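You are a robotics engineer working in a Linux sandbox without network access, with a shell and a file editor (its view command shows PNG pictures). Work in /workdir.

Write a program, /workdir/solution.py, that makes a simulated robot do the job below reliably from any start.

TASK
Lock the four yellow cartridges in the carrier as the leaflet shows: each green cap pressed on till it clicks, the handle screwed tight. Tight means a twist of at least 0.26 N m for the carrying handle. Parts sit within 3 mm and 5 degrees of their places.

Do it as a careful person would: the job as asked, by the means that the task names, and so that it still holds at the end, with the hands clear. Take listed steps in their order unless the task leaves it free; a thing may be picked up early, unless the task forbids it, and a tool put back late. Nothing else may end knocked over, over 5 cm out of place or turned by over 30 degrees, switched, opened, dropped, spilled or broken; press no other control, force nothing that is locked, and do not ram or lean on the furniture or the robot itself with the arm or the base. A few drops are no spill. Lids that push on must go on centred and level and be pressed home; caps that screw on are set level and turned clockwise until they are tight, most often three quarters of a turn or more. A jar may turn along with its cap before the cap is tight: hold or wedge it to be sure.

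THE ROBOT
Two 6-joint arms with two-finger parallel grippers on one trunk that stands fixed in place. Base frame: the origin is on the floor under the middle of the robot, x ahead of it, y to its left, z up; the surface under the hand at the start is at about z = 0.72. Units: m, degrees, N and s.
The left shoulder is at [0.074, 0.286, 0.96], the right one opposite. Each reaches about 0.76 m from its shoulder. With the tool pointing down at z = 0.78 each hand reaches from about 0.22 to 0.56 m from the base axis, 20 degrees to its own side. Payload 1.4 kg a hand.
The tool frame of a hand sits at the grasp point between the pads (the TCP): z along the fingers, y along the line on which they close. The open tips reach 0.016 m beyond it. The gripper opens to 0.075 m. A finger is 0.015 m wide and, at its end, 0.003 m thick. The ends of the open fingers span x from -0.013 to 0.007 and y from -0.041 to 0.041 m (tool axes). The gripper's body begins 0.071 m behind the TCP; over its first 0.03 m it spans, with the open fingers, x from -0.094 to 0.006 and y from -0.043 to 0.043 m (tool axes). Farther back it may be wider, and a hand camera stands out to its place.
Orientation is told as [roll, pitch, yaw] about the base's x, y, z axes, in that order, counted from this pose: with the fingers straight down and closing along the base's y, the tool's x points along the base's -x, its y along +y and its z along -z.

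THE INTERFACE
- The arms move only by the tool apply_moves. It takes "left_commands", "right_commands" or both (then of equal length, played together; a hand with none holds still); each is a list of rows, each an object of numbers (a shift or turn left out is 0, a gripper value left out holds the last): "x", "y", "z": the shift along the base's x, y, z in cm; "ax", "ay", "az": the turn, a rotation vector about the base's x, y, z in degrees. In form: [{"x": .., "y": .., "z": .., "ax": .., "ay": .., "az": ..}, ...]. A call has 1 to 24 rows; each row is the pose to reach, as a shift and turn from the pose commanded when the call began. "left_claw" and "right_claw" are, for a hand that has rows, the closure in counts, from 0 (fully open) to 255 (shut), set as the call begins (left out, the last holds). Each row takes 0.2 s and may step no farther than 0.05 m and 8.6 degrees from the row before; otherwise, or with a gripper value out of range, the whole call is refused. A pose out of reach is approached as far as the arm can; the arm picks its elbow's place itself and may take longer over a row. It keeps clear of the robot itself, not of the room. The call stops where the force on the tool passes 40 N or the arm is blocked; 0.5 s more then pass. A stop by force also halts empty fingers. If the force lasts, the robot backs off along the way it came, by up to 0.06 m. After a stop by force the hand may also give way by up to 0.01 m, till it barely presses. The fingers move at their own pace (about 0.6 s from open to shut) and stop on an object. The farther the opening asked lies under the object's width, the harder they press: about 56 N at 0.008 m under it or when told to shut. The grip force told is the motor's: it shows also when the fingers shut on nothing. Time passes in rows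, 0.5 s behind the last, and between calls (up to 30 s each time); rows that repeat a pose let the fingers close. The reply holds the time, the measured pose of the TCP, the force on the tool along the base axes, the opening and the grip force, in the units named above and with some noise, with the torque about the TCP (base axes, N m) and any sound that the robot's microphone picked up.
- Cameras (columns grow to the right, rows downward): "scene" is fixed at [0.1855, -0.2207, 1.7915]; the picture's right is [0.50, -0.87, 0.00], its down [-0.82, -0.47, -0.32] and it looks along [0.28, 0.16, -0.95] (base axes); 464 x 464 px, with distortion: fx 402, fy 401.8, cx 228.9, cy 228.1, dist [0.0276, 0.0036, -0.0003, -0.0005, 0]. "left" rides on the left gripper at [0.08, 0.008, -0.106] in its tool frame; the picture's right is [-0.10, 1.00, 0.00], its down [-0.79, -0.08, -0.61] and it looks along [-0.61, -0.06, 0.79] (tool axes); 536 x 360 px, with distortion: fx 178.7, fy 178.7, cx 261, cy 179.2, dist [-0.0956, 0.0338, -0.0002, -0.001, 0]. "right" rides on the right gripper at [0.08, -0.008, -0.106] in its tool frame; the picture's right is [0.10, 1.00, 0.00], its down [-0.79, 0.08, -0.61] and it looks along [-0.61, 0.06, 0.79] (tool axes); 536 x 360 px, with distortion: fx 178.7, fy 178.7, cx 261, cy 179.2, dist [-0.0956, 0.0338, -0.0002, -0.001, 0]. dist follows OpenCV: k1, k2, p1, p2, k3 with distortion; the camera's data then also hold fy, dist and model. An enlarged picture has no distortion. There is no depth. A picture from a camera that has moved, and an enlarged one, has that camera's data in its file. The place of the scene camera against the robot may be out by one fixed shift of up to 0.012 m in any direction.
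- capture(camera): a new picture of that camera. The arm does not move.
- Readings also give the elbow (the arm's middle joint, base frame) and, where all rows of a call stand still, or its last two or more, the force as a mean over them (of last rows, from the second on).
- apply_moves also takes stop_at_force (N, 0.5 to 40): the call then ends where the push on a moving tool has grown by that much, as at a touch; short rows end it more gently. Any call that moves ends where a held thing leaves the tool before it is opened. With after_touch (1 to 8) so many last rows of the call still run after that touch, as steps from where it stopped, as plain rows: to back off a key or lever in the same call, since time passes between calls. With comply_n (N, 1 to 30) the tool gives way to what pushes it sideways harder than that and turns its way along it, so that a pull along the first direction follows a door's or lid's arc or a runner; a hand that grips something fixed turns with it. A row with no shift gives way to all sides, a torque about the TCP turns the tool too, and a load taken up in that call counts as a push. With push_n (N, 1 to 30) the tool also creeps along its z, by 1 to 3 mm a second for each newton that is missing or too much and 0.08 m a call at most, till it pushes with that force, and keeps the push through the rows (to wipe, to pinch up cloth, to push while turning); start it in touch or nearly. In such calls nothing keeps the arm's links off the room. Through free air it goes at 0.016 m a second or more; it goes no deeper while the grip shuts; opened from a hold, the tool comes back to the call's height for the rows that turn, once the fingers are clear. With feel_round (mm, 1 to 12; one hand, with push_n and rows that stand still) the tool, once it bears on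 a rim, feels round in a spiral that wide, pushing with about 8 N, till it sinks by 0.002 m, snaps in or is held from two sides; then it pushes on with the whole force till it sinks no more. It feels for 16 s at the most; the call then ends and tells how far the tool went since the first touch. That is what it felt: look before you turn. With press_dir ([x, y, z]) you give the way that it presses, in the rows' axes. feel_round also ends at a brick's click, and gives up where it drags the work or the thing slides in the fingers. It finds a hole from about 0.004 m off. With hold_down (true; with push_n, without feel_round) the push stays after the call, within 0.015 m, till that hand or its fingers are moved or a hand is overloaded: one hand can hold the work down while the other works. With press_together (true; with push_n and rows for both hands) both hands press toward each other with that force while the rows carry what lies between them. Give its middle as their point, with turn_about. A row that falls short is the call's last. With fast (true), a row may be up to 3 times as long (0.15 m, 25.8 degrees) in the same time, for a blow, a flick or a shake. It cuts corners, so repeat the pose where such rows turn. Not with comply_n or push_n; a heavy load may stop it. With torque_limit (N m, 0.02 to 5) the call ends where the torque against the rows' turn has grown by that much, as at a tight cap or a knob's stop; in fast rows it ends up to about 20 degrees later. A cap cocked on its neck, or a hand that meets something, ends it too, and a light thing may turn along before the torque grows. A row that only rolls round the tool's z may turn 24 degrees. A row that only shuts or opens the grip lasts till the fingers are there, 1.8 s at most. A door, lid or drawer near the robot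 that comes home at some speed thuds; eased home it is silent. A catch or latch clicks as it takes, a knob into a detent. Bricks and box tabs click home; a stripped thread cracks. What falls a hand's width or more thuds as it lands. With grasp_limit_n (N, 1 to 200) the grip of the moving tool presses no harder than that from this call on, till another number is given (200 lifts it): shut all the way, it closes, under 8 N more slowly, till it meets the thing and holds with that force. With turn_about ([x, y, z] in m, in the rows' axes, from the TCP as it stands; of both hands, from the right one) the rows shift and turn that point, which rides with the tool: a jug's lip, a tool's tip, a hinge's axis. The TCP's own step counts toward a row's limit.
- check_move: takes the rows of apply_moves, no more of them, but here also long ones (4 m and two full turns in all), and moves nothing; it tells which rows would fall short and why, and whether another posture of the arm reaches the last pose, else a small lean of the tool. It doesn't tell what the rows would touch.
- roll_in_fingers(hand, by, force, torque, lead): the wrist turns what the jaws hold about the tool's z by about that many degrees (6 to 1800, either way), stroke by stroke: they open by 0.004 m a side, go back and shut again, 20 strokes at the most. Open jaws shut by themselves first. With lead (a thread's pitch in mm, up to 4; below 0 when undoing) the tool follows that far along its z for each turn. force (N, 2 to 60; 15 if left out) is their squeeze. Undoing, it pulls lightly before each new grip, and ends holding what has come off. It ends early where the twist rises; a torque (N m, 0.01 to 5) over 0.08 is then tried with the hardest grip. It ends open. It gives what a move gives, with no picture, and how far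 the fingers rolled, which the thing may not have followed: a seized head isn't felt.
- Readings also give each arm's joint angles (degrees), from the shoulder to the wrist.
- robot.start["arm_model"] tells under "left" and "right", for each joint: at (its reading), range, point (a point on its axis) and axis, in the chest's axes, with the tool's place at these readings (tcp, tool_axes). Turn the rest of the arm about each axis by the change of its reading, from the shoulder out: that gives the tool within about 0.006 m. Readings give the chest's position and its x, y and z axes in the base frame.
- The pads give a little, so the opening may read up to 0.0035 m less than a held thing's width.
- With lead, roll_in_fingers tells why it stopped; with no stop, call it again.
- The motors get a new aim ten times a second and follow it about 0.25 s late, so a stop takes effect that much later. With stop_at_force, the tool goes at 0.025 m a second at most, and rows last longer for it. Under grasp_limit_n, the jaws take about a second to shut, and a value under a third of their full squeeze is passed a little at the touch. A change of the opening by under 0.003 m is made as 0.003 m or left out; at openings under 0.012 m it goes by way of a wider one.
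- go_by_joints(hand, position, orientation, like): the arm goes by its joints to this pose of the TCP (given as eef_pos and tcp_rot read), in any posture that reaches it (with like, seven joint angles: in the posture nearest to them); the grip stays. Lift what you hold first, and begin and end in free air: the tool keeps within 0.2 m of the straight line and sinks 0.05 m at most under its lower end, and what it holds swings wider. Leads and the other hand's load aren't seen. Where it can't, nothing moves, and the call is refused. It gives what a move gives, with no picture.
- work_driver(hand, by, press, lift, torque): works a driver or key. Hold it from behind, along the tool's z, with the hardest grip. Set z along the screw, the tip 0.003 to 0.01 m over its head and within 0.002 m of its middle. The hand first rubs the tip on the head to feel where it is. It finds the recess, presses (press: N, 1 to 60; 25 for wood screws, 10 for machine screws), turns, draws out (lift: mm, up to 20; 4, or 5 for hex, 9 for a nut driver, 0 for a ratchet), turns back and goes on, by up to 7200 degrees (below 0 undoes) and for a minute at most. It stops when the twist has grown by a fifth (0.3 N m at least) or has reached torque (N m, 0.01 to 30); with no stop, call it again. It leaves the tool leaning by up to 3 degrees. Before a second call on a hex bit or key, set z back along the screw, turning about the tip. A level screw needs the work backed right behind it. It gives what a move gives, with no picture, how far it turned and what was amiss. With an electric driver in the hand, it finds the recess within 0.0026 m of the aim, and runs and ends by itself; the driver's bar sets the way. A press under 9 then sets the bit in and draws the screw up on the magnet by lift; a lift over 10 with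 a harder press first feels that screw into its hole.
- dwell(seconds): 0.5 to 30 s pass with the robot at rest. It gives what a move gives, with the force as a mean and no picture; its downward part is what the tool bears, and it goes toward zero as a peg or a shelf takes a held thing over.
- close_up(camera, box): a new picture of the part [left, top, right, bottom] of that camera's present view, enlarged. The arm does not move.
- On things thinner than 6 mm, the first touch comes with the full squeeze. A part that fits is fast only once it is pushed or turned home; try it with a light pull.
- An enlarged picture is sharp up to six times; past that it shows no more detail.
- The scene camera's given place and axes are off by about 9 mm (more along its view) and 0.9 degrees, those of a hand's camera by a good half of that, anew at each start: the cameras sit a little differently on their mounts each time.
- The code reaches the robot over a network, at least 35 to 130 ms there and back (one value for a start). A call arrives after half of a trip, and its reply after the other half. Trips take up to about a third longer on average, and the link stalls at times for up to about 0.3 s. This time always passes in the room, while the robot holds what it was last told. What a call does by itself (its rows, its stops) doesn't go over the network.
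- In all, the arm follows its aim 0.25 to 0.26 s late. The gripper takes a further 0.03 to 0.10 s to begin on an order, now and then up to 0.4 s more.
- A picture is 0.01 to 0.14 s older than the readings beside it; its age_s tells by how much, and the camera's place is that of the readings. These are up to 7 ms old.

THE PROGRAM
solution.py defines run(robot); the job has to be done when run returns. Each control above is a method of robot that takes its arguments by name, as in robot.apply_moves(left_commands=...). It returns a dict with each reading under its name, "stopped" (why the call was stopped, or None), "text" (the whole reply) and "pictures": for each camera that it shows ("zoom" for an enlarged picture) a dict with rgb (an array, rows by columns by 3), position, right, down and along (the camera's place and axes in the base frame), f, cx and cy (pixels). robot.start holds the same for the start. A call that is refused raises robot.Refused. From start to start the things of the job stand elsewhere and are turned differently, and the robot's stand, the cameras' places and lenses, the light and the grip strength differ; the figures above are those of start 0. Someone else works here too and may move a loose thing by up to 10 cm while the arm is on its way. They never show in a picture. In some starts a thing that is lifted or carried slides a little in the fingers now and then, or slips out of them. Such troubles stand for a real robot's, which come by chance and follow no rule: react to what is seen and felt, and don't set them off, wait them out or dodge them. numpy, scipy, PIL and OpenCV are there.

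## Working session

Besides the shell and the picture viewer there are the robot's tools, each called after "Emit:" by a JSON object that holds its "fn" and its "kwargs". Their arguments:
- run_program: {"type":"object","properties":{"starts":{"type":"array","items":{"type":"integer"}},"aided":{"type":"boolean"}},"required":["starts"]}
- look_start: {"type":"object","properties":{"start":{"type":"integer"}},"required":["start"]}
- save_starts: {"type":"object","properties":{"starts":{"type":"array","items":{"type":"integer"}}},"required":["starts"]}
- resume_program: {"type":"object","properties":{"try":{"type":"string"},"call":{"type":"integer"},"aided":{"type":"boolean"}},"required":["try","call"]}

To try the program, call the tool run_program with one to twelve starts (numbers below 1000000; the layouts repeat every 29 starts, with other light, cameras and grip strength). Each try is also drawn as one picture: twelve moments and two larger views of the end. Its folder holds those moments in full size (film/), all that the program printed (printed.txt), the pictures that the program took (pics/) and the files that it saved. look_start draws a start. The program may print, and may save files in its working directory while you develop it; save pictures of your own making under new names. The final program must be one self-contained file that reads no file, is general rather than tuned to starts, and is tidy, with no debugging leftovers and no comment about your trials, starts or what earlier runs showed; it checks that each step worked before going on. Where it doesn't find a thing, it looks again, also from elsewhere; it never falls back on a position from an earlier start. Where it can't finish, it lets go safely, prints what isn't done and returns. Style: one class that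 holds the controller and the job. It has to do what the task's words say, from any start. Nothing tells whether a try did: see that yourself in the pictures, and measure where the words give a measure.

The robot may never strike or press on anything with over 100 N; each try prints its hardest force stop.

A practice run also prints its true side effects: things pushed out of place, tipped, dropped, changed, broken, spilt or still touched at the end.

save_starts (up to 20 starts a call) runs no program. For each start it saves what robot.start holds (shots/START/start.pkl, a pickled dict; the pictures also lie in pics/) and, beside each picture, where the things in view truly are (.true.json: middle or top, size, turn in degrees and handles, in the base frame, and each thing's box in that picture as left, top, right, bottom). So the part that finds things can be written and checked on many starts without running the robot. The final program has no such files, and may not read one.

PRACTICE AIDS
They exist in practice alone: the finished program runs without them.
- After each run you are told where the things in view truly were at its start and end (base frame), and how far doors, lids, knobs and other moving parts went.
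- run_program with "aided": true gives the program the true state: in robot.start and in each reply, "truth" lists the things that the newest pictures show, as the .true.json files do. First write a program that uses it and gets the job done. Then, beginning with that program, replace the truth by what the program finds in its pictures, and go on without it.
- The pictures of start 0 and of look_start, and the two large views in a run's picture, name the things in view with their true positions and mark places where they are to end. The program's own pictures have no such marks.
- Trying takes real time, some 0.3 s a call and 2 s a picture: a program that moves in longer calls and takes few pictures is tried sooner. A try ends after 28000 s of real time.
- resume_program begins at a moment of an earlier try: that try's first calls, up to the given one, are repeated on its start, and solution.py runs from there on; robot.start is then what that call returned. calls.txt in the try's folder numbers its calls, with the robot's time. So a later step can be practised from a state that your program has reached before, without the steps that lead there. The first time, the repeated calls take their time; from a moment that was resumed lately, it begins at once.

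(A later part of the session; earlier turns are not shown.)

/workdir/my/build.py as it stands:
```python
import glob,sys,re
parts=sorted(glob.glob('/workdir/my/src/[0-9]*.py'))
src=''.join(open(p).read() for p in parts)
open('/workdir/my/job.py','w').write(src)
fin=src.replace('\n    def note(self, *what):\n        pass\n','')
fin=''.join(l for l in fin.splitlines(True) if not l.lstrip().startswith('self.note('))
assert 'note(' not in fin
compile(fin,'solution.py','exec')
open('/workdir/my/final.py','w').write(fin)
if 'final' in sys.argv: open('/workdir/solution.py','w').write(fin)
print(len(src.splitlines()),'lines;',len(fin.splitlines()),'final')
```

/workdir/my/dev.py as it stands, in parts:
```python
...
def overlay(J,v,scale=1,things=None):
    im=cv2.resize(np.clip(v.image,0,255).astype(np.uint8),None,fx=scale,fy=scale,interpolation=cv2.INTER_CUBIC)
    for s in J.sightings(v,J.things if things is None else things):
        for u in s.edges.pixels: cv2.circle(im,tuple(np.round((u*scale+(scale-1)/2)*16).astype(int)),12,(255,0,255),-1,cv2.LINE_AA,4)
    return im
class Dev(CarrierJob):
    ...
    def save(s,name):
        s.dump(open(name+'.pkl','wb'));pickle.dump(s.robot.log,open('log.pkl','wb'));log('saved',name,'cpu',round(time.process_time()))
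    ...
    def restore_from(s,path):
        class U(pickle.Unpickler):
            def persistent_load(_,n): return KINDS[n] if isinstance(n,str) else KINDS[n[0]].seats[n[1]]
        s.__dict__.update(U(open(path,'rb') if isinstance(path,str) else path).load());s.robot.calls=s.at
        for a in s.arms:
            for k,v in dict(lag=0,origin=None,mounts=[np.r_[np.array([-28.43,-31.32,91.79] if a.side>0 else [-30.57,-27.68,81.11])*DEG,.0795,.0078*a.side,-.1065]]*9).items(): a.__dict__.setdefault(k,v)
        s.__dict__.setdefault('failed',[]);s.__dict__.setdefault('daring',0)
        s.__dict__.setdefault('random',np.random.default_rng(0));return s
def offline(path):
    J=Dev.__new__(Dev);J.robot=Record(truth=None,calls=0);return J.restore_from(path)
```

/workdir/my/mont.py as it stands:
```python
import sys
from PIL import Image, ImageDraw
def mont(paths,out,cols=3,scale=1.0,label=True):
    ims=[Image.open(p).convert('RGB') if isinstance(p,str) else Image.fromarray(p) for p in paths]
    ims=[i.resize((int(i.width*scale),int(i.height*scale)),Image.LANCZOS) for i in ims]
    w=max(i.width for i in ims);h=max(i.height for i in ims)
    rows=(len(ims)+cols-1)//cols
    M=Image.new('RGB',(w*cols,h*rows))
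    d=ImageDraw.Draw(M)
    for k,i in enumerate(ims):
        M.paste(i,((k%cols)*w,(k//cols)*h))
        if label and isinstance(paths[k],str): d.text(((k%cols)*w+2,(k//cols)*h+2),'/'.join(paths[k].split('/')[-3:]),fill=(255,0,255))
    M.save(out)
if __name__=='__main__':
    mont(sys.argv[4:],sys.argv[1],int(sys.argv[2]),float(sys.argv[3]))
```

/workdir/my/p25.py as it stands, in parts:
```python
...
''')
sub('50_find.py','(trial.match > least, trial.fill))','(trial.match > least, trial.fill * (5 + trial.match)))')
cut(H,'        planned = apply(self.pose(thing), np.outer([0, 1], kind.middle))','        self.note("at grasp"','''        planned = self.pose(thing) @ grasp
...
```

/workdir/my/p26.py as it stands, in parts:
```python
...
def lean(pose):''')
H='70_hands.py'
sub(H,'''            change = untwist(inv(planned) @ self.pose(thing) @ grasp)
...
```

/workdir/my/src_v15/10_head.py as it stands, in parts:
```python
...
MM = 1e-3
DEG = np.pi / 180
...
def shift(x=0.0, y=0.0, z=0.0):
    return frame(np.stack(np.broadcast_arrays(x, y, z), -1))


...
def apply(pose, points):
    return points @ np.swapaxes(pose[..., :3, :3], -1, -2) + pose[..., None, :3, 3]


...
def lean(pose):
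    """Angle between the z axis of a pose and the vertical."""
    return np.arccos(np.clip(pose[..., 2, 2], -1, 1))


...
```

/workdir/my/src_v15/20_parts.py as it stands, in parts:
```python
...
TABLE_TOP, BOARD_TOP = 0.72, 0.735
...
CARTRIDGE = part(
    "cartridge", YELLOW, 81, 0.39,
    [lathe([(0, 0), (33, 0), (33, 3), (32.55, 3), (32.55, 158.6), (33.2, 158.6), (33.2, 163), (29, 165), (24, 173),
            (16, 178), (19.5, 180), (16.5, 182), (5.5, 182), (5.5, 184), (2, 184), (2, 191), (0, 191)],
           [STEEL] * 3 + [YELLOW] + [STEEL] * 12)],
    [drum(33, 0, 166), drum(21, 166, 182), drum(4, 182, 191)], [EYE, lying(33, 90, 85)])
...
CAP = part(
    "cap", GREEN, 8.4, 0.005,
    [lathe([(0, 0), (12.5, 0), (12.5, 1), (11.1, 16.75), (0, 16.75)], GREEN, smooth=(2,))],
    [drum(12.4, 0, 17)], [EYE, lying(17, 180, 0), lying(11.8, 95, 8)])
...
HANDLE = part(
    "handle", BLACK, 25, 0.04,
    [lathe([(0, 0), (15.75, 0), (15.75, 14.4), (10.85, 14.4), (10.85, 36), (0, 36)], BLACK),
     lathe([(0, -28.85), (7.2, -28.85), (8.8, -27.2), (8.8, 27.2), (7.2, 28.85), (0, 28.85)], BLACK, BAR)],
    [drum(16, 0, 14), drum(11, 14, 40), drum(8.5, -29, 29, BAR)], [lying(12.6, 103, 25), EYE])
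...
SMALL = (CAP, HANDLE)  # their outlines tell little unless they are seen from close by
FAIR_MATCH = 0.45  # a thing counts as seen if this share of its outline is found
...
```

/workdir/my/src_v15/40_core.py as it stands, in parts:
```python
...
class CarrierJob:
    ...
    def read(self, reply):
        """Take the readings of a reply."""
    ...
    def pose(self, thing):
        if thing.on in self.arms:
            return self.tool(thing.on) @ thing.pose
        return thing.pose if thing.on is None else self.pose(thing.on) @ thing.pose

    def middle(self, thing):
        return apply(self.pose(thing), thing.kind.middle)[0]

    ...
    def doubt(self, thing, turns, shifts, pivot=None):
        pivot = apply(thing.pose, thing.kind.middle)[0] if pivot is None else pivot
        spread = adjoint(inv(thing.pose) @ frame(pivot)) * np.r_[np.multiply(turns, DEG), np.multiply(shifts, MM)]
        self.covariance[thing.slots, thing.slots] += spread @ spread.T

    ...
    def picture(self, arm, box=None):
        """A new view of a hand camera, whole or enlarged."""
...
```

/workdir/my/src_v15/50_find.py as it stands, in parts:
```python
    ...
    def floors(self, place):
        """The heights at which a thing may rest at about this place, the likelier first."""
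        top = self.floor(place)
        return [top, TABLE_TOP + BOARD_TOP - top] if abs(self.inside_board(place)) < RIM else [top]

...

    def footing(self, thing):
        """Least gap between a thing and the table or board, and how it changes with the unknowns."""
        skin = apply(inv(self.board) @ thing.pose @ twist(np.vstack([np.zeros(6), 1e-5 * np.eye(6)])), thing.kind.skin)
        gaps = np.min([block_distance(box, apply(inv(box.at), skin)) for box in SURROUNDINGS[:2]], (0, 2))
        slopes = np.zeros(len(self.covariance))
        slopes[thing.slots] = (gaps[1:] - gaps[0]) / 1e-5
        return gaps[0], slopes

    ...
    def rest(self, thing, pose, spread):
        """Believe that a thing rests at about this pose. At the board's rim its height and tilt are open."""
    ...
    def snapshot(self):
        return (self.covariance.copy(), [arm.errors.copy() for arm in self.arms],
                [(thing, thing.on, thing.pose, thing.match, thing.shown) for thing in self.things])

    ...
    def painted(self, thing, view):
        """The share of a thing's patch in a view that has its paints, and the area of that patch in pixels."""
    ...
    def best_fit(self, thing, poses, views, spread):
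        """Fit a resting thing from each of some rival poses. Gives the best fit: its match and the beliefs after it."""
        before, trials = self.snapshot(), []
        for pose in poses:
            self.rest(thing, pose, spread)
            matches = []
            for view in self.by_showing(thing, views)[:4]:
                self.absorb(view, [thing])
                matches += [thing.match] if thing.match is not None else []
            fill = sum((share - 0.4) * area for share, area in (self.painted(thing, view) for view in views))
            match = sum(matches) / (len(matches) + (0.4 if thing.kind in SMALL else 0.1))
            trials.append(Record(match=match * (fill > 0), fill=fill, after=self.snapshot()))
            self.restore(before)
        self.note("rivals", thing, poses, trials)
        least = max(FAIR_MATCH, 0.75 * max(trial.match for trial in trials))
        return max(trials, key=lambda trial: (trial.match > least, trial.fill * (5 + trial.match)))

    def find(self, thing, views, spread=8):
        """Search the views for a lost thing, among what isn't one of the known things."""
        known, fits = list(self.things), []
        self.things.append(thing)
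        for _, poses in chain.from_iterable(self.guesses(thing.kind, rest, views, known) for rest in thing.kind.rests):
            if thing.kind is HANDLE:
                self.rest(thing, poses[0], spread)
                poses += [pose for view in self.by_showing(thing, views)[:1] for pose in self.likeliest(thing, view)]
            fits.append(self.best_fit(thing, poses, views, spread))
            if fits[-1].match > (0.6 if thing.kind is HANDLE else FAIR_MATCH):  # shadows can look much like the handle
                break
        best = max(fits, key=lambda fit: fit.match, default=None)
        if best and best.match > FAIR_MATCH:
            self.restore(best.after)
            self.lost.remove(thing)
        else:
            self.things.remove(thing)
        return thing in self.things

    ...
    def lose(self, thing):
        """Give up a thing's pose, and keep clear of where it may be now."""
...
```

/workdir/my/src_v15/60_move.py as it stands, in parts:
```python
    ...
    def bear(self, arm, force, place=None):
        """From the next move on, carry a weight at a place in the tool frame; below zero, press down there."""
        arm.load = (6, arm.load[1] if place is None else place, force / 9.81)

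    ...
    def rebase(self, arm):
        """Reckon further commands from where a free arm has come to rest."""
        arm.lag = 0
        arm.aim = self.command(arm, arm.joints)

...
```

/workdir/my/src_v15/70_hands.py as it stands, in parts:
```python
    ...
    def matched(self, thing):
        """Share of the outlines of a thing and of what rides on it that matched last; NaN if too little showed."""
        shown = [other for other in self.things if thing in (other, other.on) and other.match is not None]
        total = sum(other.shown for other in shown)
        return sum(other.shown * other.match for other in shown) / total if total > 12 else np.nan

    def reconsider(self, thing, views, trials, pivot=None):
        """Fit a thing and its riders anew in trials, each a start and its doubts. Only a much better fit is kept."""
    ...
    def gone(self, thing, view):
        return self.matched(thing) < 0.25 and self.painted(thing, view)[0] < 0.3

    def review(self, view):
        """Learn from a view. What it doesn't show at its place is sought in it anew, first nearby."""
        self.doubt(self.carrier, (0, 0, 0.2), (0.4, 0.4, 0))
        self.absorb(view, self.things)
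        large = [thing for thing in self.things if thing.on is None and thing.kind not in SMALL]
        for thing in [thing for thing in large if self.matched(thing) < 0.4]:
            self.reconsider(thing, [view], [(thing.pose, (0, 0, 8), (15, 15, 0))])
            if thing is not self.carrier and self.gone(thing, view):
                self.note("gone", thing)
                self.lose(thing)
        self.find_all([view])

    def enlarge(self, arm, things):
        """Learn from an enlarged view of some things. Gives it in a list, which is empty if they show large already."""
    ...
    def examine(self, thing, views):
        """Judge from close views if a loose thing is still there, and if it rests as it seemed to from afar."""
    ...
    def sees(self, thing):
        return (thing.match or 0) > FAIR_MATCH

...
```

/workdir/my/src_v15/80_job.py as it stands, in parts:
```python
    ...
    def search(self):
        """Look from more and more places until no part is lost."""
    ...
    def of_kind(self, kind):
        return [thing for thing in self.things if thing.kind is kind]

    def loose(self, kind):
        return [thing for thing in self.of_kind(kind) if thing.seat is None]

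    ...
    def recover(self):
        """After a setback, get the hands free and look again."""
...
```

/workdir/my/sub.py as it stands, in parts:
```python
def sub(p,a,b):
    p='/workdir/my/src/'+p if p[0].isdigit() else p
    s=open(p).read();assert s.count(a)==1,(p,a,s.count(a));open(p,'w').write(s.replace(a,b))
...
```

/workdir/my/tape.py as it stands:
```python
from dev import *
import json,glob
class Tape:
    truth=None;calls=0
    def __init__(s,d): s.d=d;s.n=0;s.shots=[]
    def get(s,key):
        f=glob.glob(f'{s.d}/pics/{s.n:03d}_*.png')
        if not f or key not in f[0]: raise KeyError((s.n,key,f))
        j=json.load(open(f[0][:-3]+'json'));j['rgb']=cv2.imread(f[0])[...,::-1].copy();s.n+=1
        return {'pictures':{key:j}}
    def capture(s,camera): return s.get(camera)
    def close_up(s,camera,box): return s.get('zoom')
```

View /workdir/my/a.png

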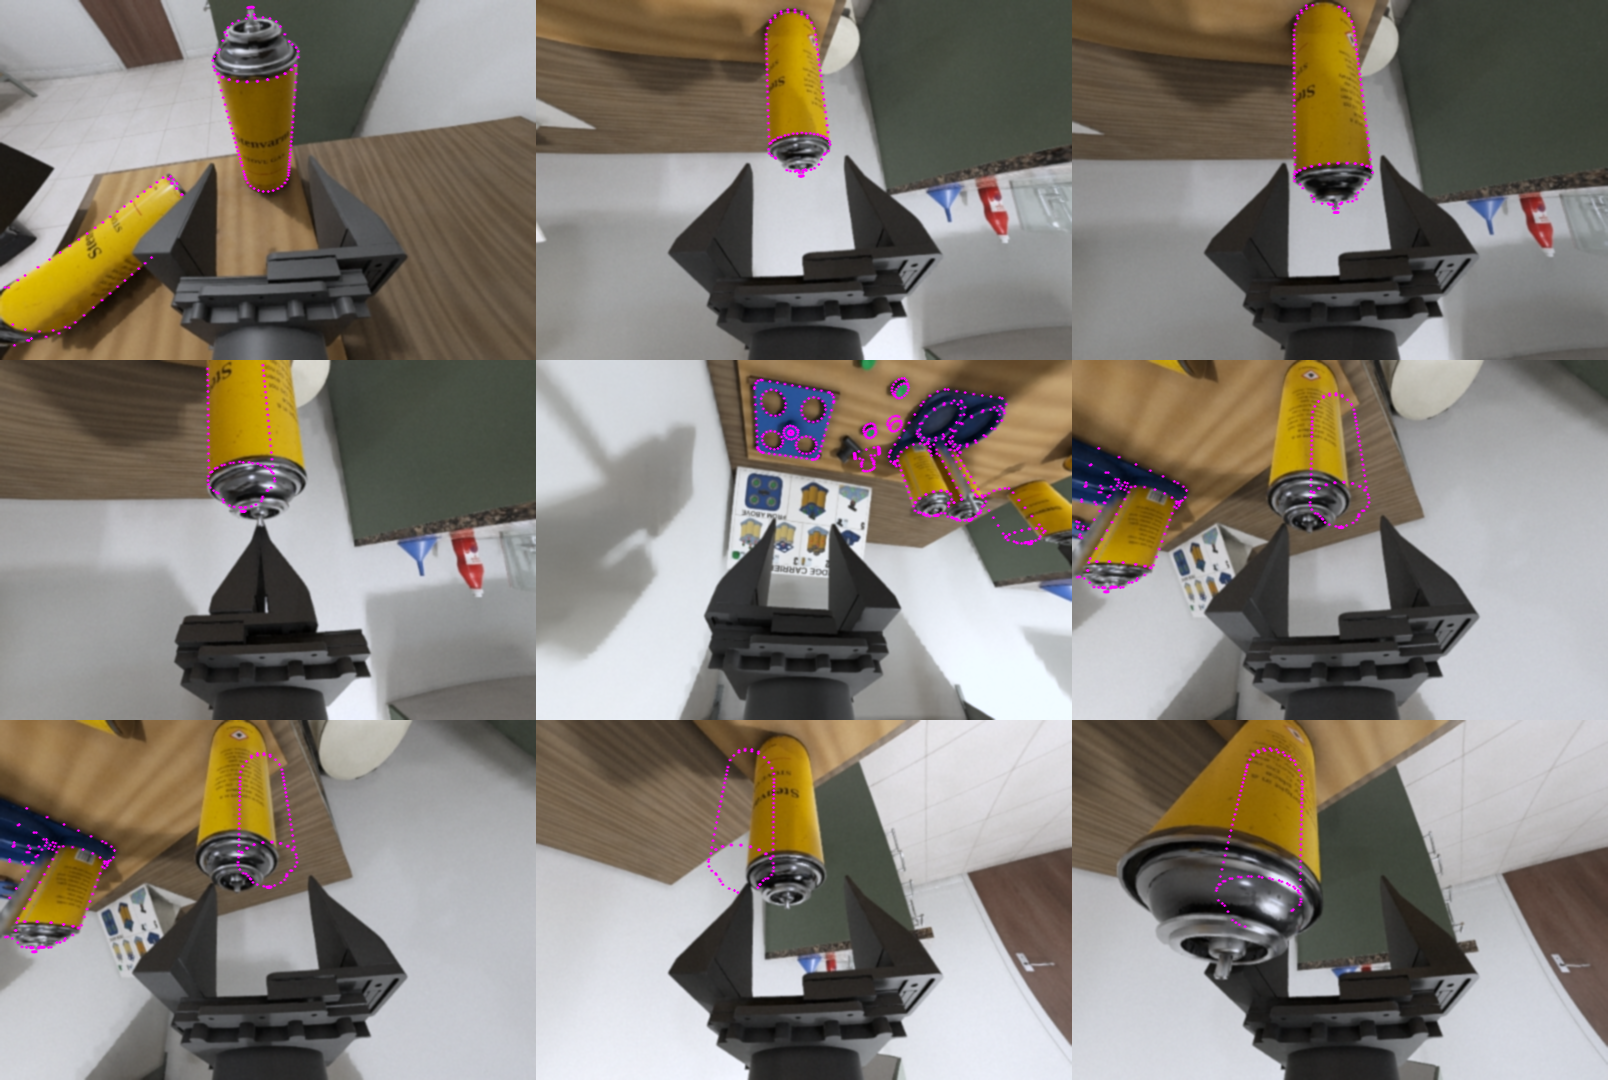

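```bash
cd /workdir/my; export OMP_NUM_THREADS=1; cat > t368b.py <<'E'
from tape import *
J=offline('../runs/054_start368/at0190.pkl');T=Tape('../runs/053_start368');J.robot=T;J.reply={'time':0};J.keep_looks=False;J.pics=False
L,R=J.arms
c=min(J.loose(CARTRIDGE),key=lambda t:norm(J.middle(t)[:2]-[.417,.251]))
J.rest(c,shift(.445,.405,BOARD_TOP),3);c.told=True
ims=[]
old=J.best_fit
def bf(thing,poses,views,spread):
    r=old(thing,poses,views,spread)
    print('     fit',[ (p[:3,3]*1000).round().tolist() for p in poses],round(r.match,2),round(r.fill),[x[2][:3,3]*1000 for x in r.after[2] if x[0] is thing])
    return r
J.best_fit=bf
def lk(n,arm,zoom,opening=.075,ex=False):
    T.n=n;arm.opening=opening
    if ex and c in J.things: J.doubt(c,(0,0,2),(3,3,0))
    v=J.picture(arm);J.review(v);vs=[v]
    if zoom and c in J.things:
        try: vs+=J.enlarge(arm,[c])
        except KeyError: pass
    if ex and c in J.things: J.examine(c,vs)
    print(n,'lost' if c in J.lost else (J.middle(c)*1000,c.match and round(c.match,2),round(c.shown),round(J.painted(c,v)[0],2),round(lean(c.pose)/DEG,1)))
    ims.append(overlay(J,v)[...,::-1])
    if ex and c in J.things and not J.sees(c): J.lose(c);print('  -> lose')
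lk(243,L,1,ex=True)
for n in (247,252): lk(n,L,1,ex=True)
J.lose(c);ims=[]
lk(260,L,0,0);lk(261,R,0)
lk(264,L,1,ex=True);lk(266,L,0);lk(267,R,0)
lk(270,L,1,ex=True);lk(277,L,1,ex=True)
lk(286,L,0);lk(290,L,1,ex=True)
cv2.imwrite('a.png',np.vstack([np.hstack(ims[i:i+3]) for i in range(0,9,3)]))
E
python3 t368b.py; cat src/30_vision.py
```

```text
243 (array([446.9, 408.9, 816.1]), np.float64(0.91), 127, np.float64(0.94), np.float64(0.1))
247 (array([446.5, 409.4, 816.1]), np.float64(0.91), 125, np.float64(0.96), np.float64(0.2))
252 (array([446.9, 408.5, 816.1]), np.float64(0.89), 123, np.float64(0.96), np.float64(0.2))
     fit [[499.0, 438.0, 720.0]] 0.47 5575 [array([489.1, 433.3, 707.5])]
260 (array([489.1, 433.2, 788.5]), np.float64(0.52), 54, np.float64(0.97), np.float64(0.0))
261 (array([461.3, 449.6, 789.3]), np.float64(0.69), 24, np.float64(0.92), np.float64(0.0))
264 (array([451.6, 404.5, 790.9]), np.float64(0.76), 115, np.float64(0.9), np.float64(0.1))
266 (array([451.5, 404.4, 791. ]), np.float64(0.69), 63, np.float64(0.9), np.float64(0.1))
267 (array([458.5, 442.3, 791.4]), np.float64(0.67), 23, np.float64(0.91), np.float64(0.1))
270 (array([460.5, 441.7, 791.5]), np.float64(0.38), 134, np.float64(0.94), np.float64(0.1))
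  -> lose
     fit [[448.0, 366.0, 735.0]] 0.49 15884 [array([449.2, 362.5, 735. ])]
277 (array([449.1, 362.5, 816. ]), np.float64(0.73), 62, np.float64(0.86), np.float64(0.2))
286 (array([449.1, 362.5, 816. ]), np.float64(0.24), 76, np.float64(0.7), np.float64(0.2))
290 (array([472.8, 367.9, 816. ]), np.float64(0.96), 118, np.float64(0.97), np.float64(0.2))

# ---------------------------------------------------------------- pictures

def likeness(rgb):
    """How much each white-balanced pixel looks like each paint, from 0 to 1."""
    red, green, blue = np.moveaxis(rgb, -1, 0)
    total = red + green + blue + 12
    warm, leafy = (red - blue) / total, (green - (red + blue) / 2) / total
    is_blue = ramp(-warm - leafy, 0.05, 0.2)
    is_green = ramp(leafy - 0.5 * warm, 0.04, 0.2)
    is_yellow = ramp(warm + 3 * leafy, 0.31, 0.5) * ramp(warm, 0.1, 0.25)
    is_washed_out = ramp(leafy - 0.15 * warm, 0.01, 0.03) * ramp(warm, 0.07, 0.14) * ramp(total, 480, 560)
    is_grey = ramp(np.abs(warm) + np.abs(leafy), 0.125, 0.065)
    is_black = np.maximum(is_grey * ramp(total, 350, 250), ramp(total, 85, 55))
    return np.stack([0 * total, is_blue, is_green, np.maximum(is_yellow, is_washed_out), is_black, is_grey], -1)


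def project(view, points):
    """Pixels of points given in the camera's frame; far outside the picture if the lens can't see them."""
    depth = np.maximum(points[..., 2], 1e-4)
    x, y = points[..., 0] / depth, points[..., 1] / depth
    r2 = np.minimum(x * x + y * y, 9)
    k1, k2, p1, p2, k3 = view.distortion
    gain = 1 + r2 * (k1 + r2 * (k2 + r2 * k3))
    x, y = x * gain + 2 * p1 * x * y + p2 * (r2 + 2 * x * x), y * gain + p1 * (r2 + 2 * y * y) + 2 * p2 * x * y
    return np.clip(np.stack([x, y], -1) * view.focal + view.centre, -9000, 9000)


def sample(image, pixels, border=cv2.BORDER_REPLICATE):
    return cv2.remap(image, pixels.astype(np.float32), None, cv2.INTER_LINEAR, borderMode=border)


def ray_hits(solid, eye, rays):
    """Multiple of each ray at which it first meets a solid (all in the solid's frame), and the paint there."""
    with np.errstate(all="ignore"):
        if solid.profile is None:
            depth = (np.array([0, solid.top]) - eye[2]) / rays[:, 2:]
            spot = np.abs(eye[:2] + depth[..., None] * rays[:, None, :2])
            inside = norm(np.maximum(spot - solid.half + solid.corner, 0), axis=2) < solid.corner
            inside &= (norm(spot - POCKETS[1], axis=2) >= solid.hole) & (depth > 0)
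            return np.where(inside, depth, np.inf).min(1), np.full(len(rays), BLUE)
        (r0, z0), (r1, z1) = solid.profile[:-1].T, solid.profile[1:].T
        flat = z0 == z1
        slope = np.where(flat, 0, (r1 - r0) / (z1 - z0))
        rise, radius = rays[:, 2:], r0 + slope * (eye[2] - z0)
        square, mixed = (rays[:, :2] ** 2).sum(1, keepdims=True), rays[:, :2] @ eye[:2, None]
        a, b = square - (slope * rise) ** 2, mixed - radius * slope * rise
        root = np.sqrt(b * b - a * (eye[:2] @ eye[:2] - radius ** 2))
        depth = np.full(a.shape, np.inf)
        for hit in ((-b - root) / a, (-b + root) / a):
            z = eye[2] + hit * rise
            depth = np.where(((z - z0) * (z - z1) <= 0) & (hit > 0) & (hit < depth), hit, depth)
        hit = (z0 - eye[2]) / rise
        r = np.sqrt(eye[:2] @ eye[:2] + 2 * hit * mixed + hit * hit * square)
        depth = np.where(flat, np.where(((r - r0) * (r - r1) <= 0) & (hit > 0), hit, np.inf), depth)
        return depth.min(1), solid.paint[depth.argmin(1)]


def cast(scene, rays):
    """First hits of rays from the origin in a scene of (pose, part) pairs: depths and paints."""
    depth, paint = np.full(len(rays), np.inf), np.full(len(rays), OTHER)
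    ways = rays / norm(rays, axis=1, keepdims=True)
    for pose, kind in scene:
        middle = apply(pose, kind.skin.mean(0))[0]
        size = norm(kind.skin - kind.skin.mean(0), axis=1).max() + 5 * MM
        near = np.flatnonzero(middle @ middle - (ways @ middle) ** 2 < size ** 2)
        for solid in kind.solids if len(near) else ():
            back = inv(pose @ solid.at)
            hit, colour = ray_hits(solid, back[:3, 3], rays[near] @ back[:3, :3].T)
            paint[near] = np.where(hit < depth[near], colour, paint[near])
            depth[near] = np.minimum(hit, depth[near])
    return depth, paint


def ring(radius, step):
    count = int(np.clip(2 * np.pi * radius / step, 16, 120))
    return turn(Z, (np.arange(count) + 0.5) * 2 * np.pi / count)[:, :3, 0]


def edge_rows(points, along, outward, paint):
    return np.column_stack([*np.broadcast_arrays(points, along, outward), np.broadcast_to(paint, len(points))])


def plate_edges(solid, eye, step):
    """Edges of a plate as seen from eye, in rows of point, direction, outward direction and paint."""
    straight = solid.half - solid.corner
    round_ = ring(solid.corner, step)
    points, normals = [round_ * solid.corner + np.sign(round_) * straight], [round_]
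    line = np.linspace(-straight, straight, int(2 * straight / step) + 2)[:, None]
    for out in turn(Z, np.arange(4) * 90 * DEG)[:, :3, 0]:
        points.append(out * solid.half + line * np.cross(UP, out))
        normals.append(out + 0 * line)
    for pocket in POCKETS if solid.hole else ():
        points.append(ring(solid.hole, step) * solid.hole + [*pocket, 0])
        normals.append(-ring(solid.hole, step))
    points, normals = np.vstack(points), np.vstack(normals)
    upper = (((eye - points) * normals).sum(1) > 0) != (eye[2] > solid.top)
    points[:, 2] = upper * solid.top
    return edge_rows(points, np.cross(UP, normals), normals + np.outer(2 * upper - 1, UP), BLUE)


def lathe_edges(solid, eye, step):
    """Edges of a solid of revolution as seen from eye, in the same rows."""
    corners, paint, rows = solid.profile, solid.paint, []
    slopes = np.diff(corners, axis=0) / norm(np.diff(corners, axis=0), axis=1, keepdims=True)
    normals = slopes[:, ::-1] * [1, -1]

    def swept(out, pair):
        return out * pair[..., :1] + UP * pair[..., 1:]

    for i in range(1, len(slopes)):
        out = ring(corners[i, 0], step)
        points, along = swept(out, corners[i]), np.cross(UP, out)
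        before, after = swept(out, normals[i - 1]), swept(out, normals[i])
        see_before, see_after = (((eye - points) * normal).sum(1) > 0 for normal in (before, after))
        convex = normals[i - 1] @ slopes[i] < 0
        if convex:
            rim = edge_rows(points, along, before + after, np.where(see_before, paint[i - 1], paint[i]))
            rows.append(rim[see_before != see_after])
        if paint[i - 1] != paint[i]:
            k, way, seen = (i, -1, see_after) if paint[i - 1] == STEEL else (i - 1, 1, see_before)
            border = edge_rows(points, along, way * swept(out, slopes[k]), paint[k])
            rows.append(border[see_before & see_after if convex else seen])
        elif convex and i not in solid.smooth and paint[i] != STEEL:
            rows.append(edge_rows(points, along, before, paint[i])[see_before & see_after])
    for i in np.flatnonzero(normals[:, 0] > 0.2):
        cosine = normals[i] @ (corners[i] - [0, eye[2]]) / (normals[i, 0] * norm(eye[:2]) + 1e-12)
        count = round(norm(corners[i + 1] - corners[i]) / step)
        line = corners[i] + np.outer(np.arange(count) + 0.5, corners[i + 1] - corners[i]) / max(count, 1)
        for way in (1, -1) if abs(cosine) < 1 else ():
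            out = turn(Z, np.arctan2(eye[1], eye[0]) + way * np.arccos(cosine))[:3, 0]
            rows.append(edge_rows(swept(out, line), swept(out, slopes[i]), swept(out, normals[i]), paint[i]))
    return np.vstack(rows)


def visible_edges(view, pose, kind, scene, hulls):
    """Points on the edges that a part should show, with their pixels and outward normals.

    The part's pose, the scene and the hulls of the robot are given in the camera's frame.
    """
    step = 6 * max(norm(apply(pose, kind.middle)), 0.08) / view.focal[0]
    rows = []
    for solid in kind.solids:
        edges = (plate_edges if solid.profile is None else lathe_edges)(solid, inv(pose @ solid.at)[:3, 3], step)
        edges[:, :9] = (edges[:, :9].reshape(-1, 3) @ solid.at[:3, :3].T).reshape(-1, 9)
        edges[:, :3] += solid.at[:3, 3]
        rows.append(edges)
    rows = np.vstack(rows)
    pixels = project(view, apply(pose, rows[:, :3]))
    rows = rows[((pixels > 4) & (pixels < np.array(view.image.shape[1::-1]) - 5)).all(1)]
    points, paint = apply(pose, rows[:, :3]), rows[:, 9].astype(int)
    pixels, distance = project(view, points), norm(points, axis=1)
    along, outward = (project(view, points + 1e-4 * rows[:, i:i + 3] @ pose[:3, :3].T) - pixels for i in (3, 6))
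    normals = along[:, ::-1] * [1, -1] / (norm(along, axis=1, keepdims=True) + 1e-12)
    normals *= np.where((normals * outward).sum(1, keepdims=True) < 0, -1, 1)
    aside = np.c_[normals, 0 * distance] * points[:, 2:] / view.focal[0] * 1.5
    depth, met = (found.reshape(2, -1) for found in cast(scene, np.vstack([points + aside, points - aside])))
    keep = depth[0] * distance > distance - 5 * MM - 2 * norm(aside, axis=1)
    keep &= (depth[1] * distance > distance - 60 * MM) & (met[1] == paint)
    keep &= (met[0] != paint) | (paint == BLUE) | (paint == GREEN)
    length = np.minimum(1, 1.5 * norm(along, axis=1) * distance / (1e-4 * view.focal[0]))
    keep &= np.diff(np.cumsum(length) // 1, prepend=0) > 0  # thin out edges that run away from the camera
    for _, planes in hulls:
        toward = (points + aside) @ planes[:, :3].T + 1e-12
        crossing = -planes[:, 3] / toward
        enter, leave = np.where(toward < 0, crossing, 0).max(1), np.where(toward > 0, crossing, np.inf).min(1)
        keep &= (enter > leave) | ((enter > 1) & (paint < BLACK))
    return Record(points=rows[keep, :3], pixels=pixels[keep], normals=normals[keep], paint=paint[keep],
                  inner=(met[0] == paint)[keep])


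def seek_edges(view, edges, reach):
    """For each edge point, the offset along its normal of the best edge in the picture, and its strength."""
    steps = np.arange(-int(reach) - 4, int(reach) + 5)
    line = edges.pixels[:, None] + steps[:, None] * edges.normals[:, None]
    along = edges.normals[:, None, ::-1] * [1, -1]
    colours = sum(sample(view.image, line + aside * along) for aside in (-1.5, 0, 1.5)) / 3
    change = norm(colours[:, 4:-2] - colours[:, 2:-4], axis=2)
    contrast = change / (colours[:, 3:-3].mean(2) + 20)
    like = np.take_along_axis(likeness(colours), edges.paint[:, None, None], 2)[..., 0]
    fits = np.where(edges.inner[:, None], like[:, :-6] * like[:, 6:], np.clip(like[:, :-6] - like[:, 6:], 0, 1))
    light = colours.sum(2) + 12
    dusky = ramp(np.ptp(colours, axis=2) / light, 0.2, 0.12) * ramp(light, 300, 200) * (edges.paint == BLACK)[:, None]
    fits = np.maximum(fits, dusky[:, :-6] * ramp(light[:, 6:] / light[:, :-6], 1.2, 1.7))
    glossy = ramp((colours[..., 0] - colours[..., 2]) / light, 0.03, 0.08) * (edges.paint == YELLOW)[:, None]
    fits = np.maximum(fits, 0.6 * glossy[:, :-6] * ramp(light[:, :-6] / light[:, 6:], 1.1, 1.4))
    fits = np.maximum(fits, 0.5 * ramp(contrast, 0.1, 0.3) * (edges.paint == STEEL)[:, None])  # it mirrors any colour
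    peak = np.pad((change[:, 1:-1] >= change[:, 2:]) & (change[:, 1:-1] > change[:, :-2]), ((0, 0), (1, 1)))
    strength, steps = ramp(contrast, 0, 0.12) * fits * peak, steps[3:-3]
    score = strength * (0.3 + 0.7 * ramp(contrast, 0, 0.5)) * np.exp(-(steps / reach) ** 2)
    row, best = np.arange(len(score)), score.argmax(1).clip(1, len(steps) - 2)
    low, mid, high = (change[row, best + i] for i in (-1, 0, 1))
    return steps[best] + np.clip(0.5 * (low - high) / (low - 2 * mid + high - 1e-6), -0.5, 0.5), strength[row, best]


def slide_edges(view, edges, colour, reach):
    """Shift in pixels that lays the whole outline best over a patch of its colour."""
    outer = ~edges.inner & (edges.paint == colour)
    pixels, normals = edges.pixels[outer], edges.normals[outer]
    if not len(pixels):
        return np.zeros(2)
    shifts = np.array(list(product(np.linspace(-reach, reach, 25), repeat=2)))
    like, band = np.ascontiguousarray(view.like[..., colour]), max(2, reach / 12)
    score = sum(way * sample(like, pixels - way * band * normals + shifts[:, None]).mean(1) for way in (1, -1))
    return shifts[(score - 0.05 * (shifts ** 2).sum(1) / reach ** 2).argmax()]


def edge_slopes(view, pose, edges):
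    """Pixels by which the edge points move outward with a step of the part, and with its seeming swell."""
    points = apply(pose, edges.points)
    moved = project(view, points[:, None] + 1e-5 * pose[:3, :3].T) - project(view, points)[:, None]
    slope = (moved * edges.normals[:, None]).sum(2) / 1e-5
    swell = np.hypot(0.3, 0.2 * MM * norm(slope, axis=1)) * ~edges.inner
    return np.c_[np.cross(edges.points, slope), slope, swell]


def edge_information(pose, slopes, offsets, weights):
    """What edge offsets tell of a part's pose, allowing for swell and for flaws of the model."""
    sight = inv(pose)[:3, 3]
    flaws = np.diag(np.repeat([0.15 * DEG, 0.2 * MM], 3) ** 2)
    flaws[3:, 3:] += np.outer(sight, sight) * 0.004 ** 2
    nuisance = np.c_[slopes[:, :6] @ np.linalg.cholesky(flaws), slopes[:, 6]]
    both = np.c_[nuisance, slopes[:, :6], offsets]
    gram = both.T @ (both * weights[:, None])
    gram = gram[7:, 7:] - gram[7:, :7] @ np.linalg.solve(gram[:7, :7] + np.eye(7), gram[:7, 7:])
    return gram[:6, :6], gram[:6, 6]


CELL = 3 * MM
TABLE_CELLS = np.stack(np.meshgrid(np.arange(0.13, 0.86, CELL), np.arange(-0.54, 0.62, CELL), indexing="ij"), -1)


def footprints(kind, rest):
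    """Poses of a part at rest, each with a filter that answers to its patch on a map of the table."""
    reach = int(norm(apply(rest, kind.skin)[:, :2], axis=1).max() / CELL) + 6
    cells = np.stack(np.meshgrid(*[np.arange(-reach, reach + 1) * CELL] * 2, indexing="ij"), -1)
    rays = np.c_[cells.reshape(-1, 2), np.full(cells.size // 2, -9.0)]
    for pose in turn(Z, -40 * DEG) @ turnings(kind, rest):
        paint = cast([(shift(z=-9.0) @ pose, kind)], rays)[1].reshape(cells.shape[:2])
        inside = (paint != OTHER if stands(rest) else paint == kind.colour).astype(np.uint8)
        around = cv2.dilate(inside, np.ones((9, 9))) - cv2.dilate(inside, np.ones((3, 3)))
        yield pose, (inside / inside.sum() - 0.7 * around / around.sum()).astype(np.float32)
```

```bash
cd /workdir/my; export OMP_NUM_THREADS=1; cat sub.py | head -20; python3 - <<'E'
from sub import *
sub('50_find.py','''    def footing(self, thing):''','''    def sunk(self, thing):
        """Whether a fit has slid so far along the line of sight that the thing would stick in the board or table."""
        foot = apply(self.pose(thing), thing.kind.skin)[:, 2].min()
        return thing.kind is CARTRIDGE and foot < min(self.floors(self.middle(thing)[:2])) - 6 * MM

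    def footing(self, thing):''')
sub('50_find.py','''            trials.append(Record(match=match * (fill > 0), fill=fill, after=self.snapshot()))''',
'''            trials.append(Record(match=match * (fill > 0 and not self.sunk(thing)), fill=fill, after=self.snapshot()))''')
sub('50_find.py','''            if fits[-1].match > (0.6 if thing.kind is HANDLE else FAIR_MATCH):  # shadows can look much like the handle
                break''','''            if fits[-1].match > (0.6 if thing.kind in (HANDLE, CARTRIDGE) else FAIR_MATCH):  # these often fit by half
                break''')
sub('70_hands.py','''        return self.matched(thing) < 0.25 and self.painted(thing, view)[0] < 0.3
''','''        return self.sunk(thing) or self.matched(thing) < 0.25 and self.painted(thing, view)[0] < 0.3
''')
sub('70_hands.py','''        large = [thing for thing in self.things if thing.on is None and thing.kind not in SMALL]
        for thing in [thing for thing in large if self.matched(thing) < 0.4]:
            self.reconsider(thing, [view], [(thing.pose, (0, 0, 8), (15, 15, 0))])
''','''        for thing in [thing for thing in self.things if thing.on is None and thing.kind not in SMALL]:
            if self.matched(thing) < 0.4:
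                self.reconsider(thing, [view], [(thing.pose, (0, 0, 8), (15, 15, 0))])
''')
E
python3 build.py; python3 lint.py; python3 t368b.py; grep -n "class Record" -A8 src/10_head.py
```

```text
def sub(p,a,b):
    p='/workdir/my/src/'+p if p[0].isdigit() else p
    s=open(p).read();assert s.count(a)==1,(p,a,s.count(a));open(p,'w').write(s.replace(a,b))
def cut(p,a,b,new):
    p='/workdir/my/src/'+p if p[0].isdigit() else p
    s=open(p).read();assert s.count(a)==1,(p,a,s.count(a));i=s.index(a);j=s.index(b,i+1) if b else len(s);open(p,'w').write(s[:i]+new+s[j:])
2141 lines; 2118 final
unused fn run
unread attrs []
triple blank []
no doc ['__init__']
243 (array([446.9, 408.9, 816.1]), np.float64(0.91), 127, np.float64(0.94), np.float64(0.1))
247 (array([446.5, 409.4, 816.1]), np.float64(0.91), 125, np.float64(0.96), np.float64(0.2))
252 (array([446.9, 408.5, 816.1]), np.float64(0.89), 123, np.float64(0.96), np.float64(0.2))
     fit [[499.0, 438.0, 720.0]] 0.0 5575 [array([489.1, 433.3, 707.5])]
     fit [[511.0, 396.0, 720.0]] 0.0 5234 [array([503.3, 406.3, 705.1])]
     fit [[427.0, 405.0, 735.0]] 0.83 8498 [array([445.4, 410.8, 735.1])]
260 (array([445.5, 410.9, 816.1]), np.float64(0.91), 54, np.float64(0.97), np.float64(0.0))
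261 (array([445.7, 411.1, 816.2]), np.float64(0.92), 20, np.float64(0.95), np.float64(0.0))
264 (array([445.2, 410.7, 816.2]), np.float64(0.97), 132, np.float64(0.94), np.float64(0.1))
266 (array([445.2, 410.6, 816.2]), np.float64(0.95), 73, np.float64(0.94), np.float64(0.1))
267 (array([445.3, 410.7, 816.3]), np.float64(0.86), 20, np.float64(0.94), np.float64(0.1))
270 (array([446. , 410.5, 816.3]), np.float64(0.96), 138, np.float64(0.95), np.float64(0.1))
277 (array([446. , 410.5, 816.3]), np.float64(0.01), 132, np.float64(0.53), np.float64(0.1))
  -> lose
     fit [[436.0, 354.0, 735.0]] 0.37 7329 [array([436., 354., 735.])]
     fit [[402.0, 372.0, 768.0], [563.0, 372.0, 753.0], [439.0, 334.0, 768.0]] 0.29 1755 [array([438.6, 333.8, 768.2])]
     fit [[527.0, 372.0, 753.0], [457.0, 490.0, 753.0], [457.0, 320.0, 768.0]] 0.0 1723 [array([457.3, 490.8, 753. ])]
     fit [[457.0, 329.0, 768.0], [481.0, 495.0, 753.0]] 0.0 1871 [array([480.7, 494.9, 753. ])]
     fit [[448.0, 417.0, 768.0], [478.0, 249.0, 768.0]] 0.26 826 [array([477.1, 248.4, 768. ])]
     fit [[437.0, 379.0, 768.0]] 0.0 -1454 [array([435.9, 378.7, 768.7])]
286 lost
     fit [[472.0, 369.0, 735.0]] 0.87 7943 [array([471.2, 368.2, 734.7])]
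290 (array([471. , 368. , 815.8]), np.float64(0.95), 118, np.float64(0.97), np.float64(0.2))
```

```bash
cd /workdir; python3 - <<'E'
import glob,re,collections,numpy as np
S=collections.defaultdict(list)
for f in sorted(glob.glob('runs/0[3-5]*_start*/log.txt')):
    last=None;L=open(f).read().split('\n')
    for i,l in enumerate(L):
        m=re.search(r'look (cartridge|yoke plate|cap|handle) m(-?[\d.]+) p([\d.]+)',l)
        if m: last=(m[1],float(m[2]),float(m[3]),f,i)
        if 'at grasp' in l and last:
            ok='SETBACK' not in L[i+1]
            S[last[0],ok].append(last[1:])
for k,v in sorted(S.items()):
    m=np.array([x[0] for x in v]);print(k,len(v),np.quantile(m,[0,.01,.05,.25,.5]).round(2),[(x[0],x[1],x[2][5:-8],x[3]) for x in sorted(v)[:4]])
E
```

```text
('cap', False) 2 [0.8  0.8  0.81 0.84 0.88] [(0.8, 0.86, '044_start68', 182), (0.97, 0.97, '033_start3', 134)]
('cap', True) 314 [-1.   -0.8   0.83  0.98  1.  ] [(-1.0, 0.0, '049_start20', 17), (-1.0, 0.13, '054_start368', 17), (-1.0, 0.95, '039_start37', 167), (-1.0, 0.95, '042_start66', 181)]
('cartridge', False) 2 [0.79 0.79 0.8  0.82 0.85] [(0.79, 0.94, '040_start39', 69), (0.91, 0.97, '044_start76', 65)]
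('cartridge', True) 350 [0.07 0.34 0.51 0.81 0.88] [(0.07, 0.53, '033_start4', 55), (0.09, 0.49, '032_start0', 70), (0.29, 0.55, '039_start48', 65), (0.34, 0.5, '038_start29', 64)]
('handle', True) 174 [0.26 0.51 0.68 0.8  0.92] [(0.26, 0.63, '040_start39', 288), (0.4, 0.7, '032_start0', 279), (0.55, 0.89, '039_start48', 190), (0.6, 0.87, '044_start69', 209)]
('yoke plate', False) 8 [0.89 0.89 0.91 0.95 0.96] [(0.89, 0.9, '039_start31', 198), (0.94, 0.94, '039_start31', 192), (0.95, 0.97, '039_start31', 186), (0.96, 0.95, '039_start31', 173)]
('yoke plate', True) 76 [0.19 0.68 0.94 0.98 0.99] [(0.19, 0.75, '042_start63', 139), (0.84, 0.97, '047_start131', 92), (0.93, 0.98, '035_start15', 93), (0.94, 0.97, '041_start73', 94)]
```

```bash
cd /workdir; cat > solution.py <<'E'
import sys; sys.path.insert(0,'/workdir/my')
from dev import *
def run(robot):
    J=Dev(robot);J.restore_from('/workdir/runs/054_start368/at0190.pkl');J.keep_looks=False
    J.read(robot.start)
    for a in J.arms: J.bear(a,0);J.rebase(a)
    c=min(J.loose(CARTRIDGE),key=lambda t:norm(J.middle(t)[:2]-[.417,.251]))
    J.rest(c,shift(.446,.408,BOARD_TOP),3);J.lose(c)
    h=J.of_kind(HANDLE)[0];J.rest(h,shift(-.013,-.057)@h.pose,8);J.lose(h);h.zone=[]
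    k=min(J.loose(CAP),key=lambda t:norm(J.middle(t)[:2]-[.339,-.103]));J.lose(k);k.zone=[]
    try:
        J.recover();J.run()
    finally: J.save('end')
E
```

```text
(no output)
```

Emit:
{"fn": "resume_program", "kwargs": {"try": "053_start368", "call": 228}}

```text
start 368: the program ran to its end; ended at 1038 s after 439 calls; force stops 0; side effects: none; picture: runs/058_start368/film.png
truly, at the start (base frame, m): yellow gas cartridge middle [0.373, 0.176, 0.83], turned -172.0 degrees; yellow gas cartridge middle [0.395, 0.439, 0.83], turned 176.0 degrees; yellow gas cartridge middle [0.409, 0.261, 0.768], turned 74.0 degrees; yellow gas cartridge middle [0.273, 0.32, 0.769], turned 129.0 degrees; yoke plate middle [0.384, -0.315, 0.76], turned -90.0 degrees; carrying handle middle [0.484, 0.05, 0.748], turned -9.0 degrees; green stem cap middle [0.187, -0.018, 0.744], turned 112.0 degrees; green stem cap middle [0.367, -0.141, 0.744], turned 38.0 degrees; green stem cap middle [0.215, 0.115, 0.744], turned 59.0 degrees; green stem cap middle [0.283, -0.124, 0.744], turned 155.0 degrees; carrier base middle [0.355, 0.02, 0.843], turned -90.0 degrees; cartridge board middle [0.335, 0.02, 0.733], turned -90.0 degrees
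truly, at the end (base frame, m): yellow gas cartridge middle [0.395, -0.02, 0.838], turned 163.0 degrees; yellow gas cartridge middle [0.395, 0.059, 0.838], turned 57.0 degrees; yellow gas cartridge middle [0.316, 0.059, 0.838], turned -2.0 degrees; yellow gas cartridge middle [0.314, -0.02, 0.838], turned 125.0 degrees; yoke plate middle [0.354, 0.019, 0.928], turned -90.0 degrees; carrying handle middle [0.355, 0.02, 0.965], turned 61.0 degrees; green stem cap middle [0.395, 0.059, 0.933], turned 160.0 degrees; green stem cap middle [0.314, -0.02, 0.933], turned 54.0 degrees; green stem cap middle [0.395, -0.02, 0.933], turned 100.0 degrees; green stem cap middle [0.316, 0.059, 0.933], turned 179.0 degrees; carrier base middle [0.355, 0.02, 0.843], turned -90.0 degrees; carrier leaflet middle [0.641, -0.249, 0.853], turned -91.0 degrees; cartridge board middle [0.335, 0.02, 0.733], turned -90.0 degrees
Setback: the cartridge slipped out of the fingers
Done: all parts fitted, handle tight.
```

```bash
cd /workdir/my; python3 build.py final; cp -r src src_v16; cp ../solution.py final_059.py; head -5 ../solution.py; grep -c "self.note" ../solution.py
```

```text
2141 lines; 2118 final
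"""Lock four gas cartridges in their carrier: cartridges, yoke plate, stem caps, carrying handle.

The hand cameras match the outlines of the parts. One Kalman filter takes these matches and
keeps both the poses of the parts and the errors of the arms, so that all moves are planned in
true poses. Lengths are in metres and angles in radians; tables of dimensions are in millimetres.
0
```

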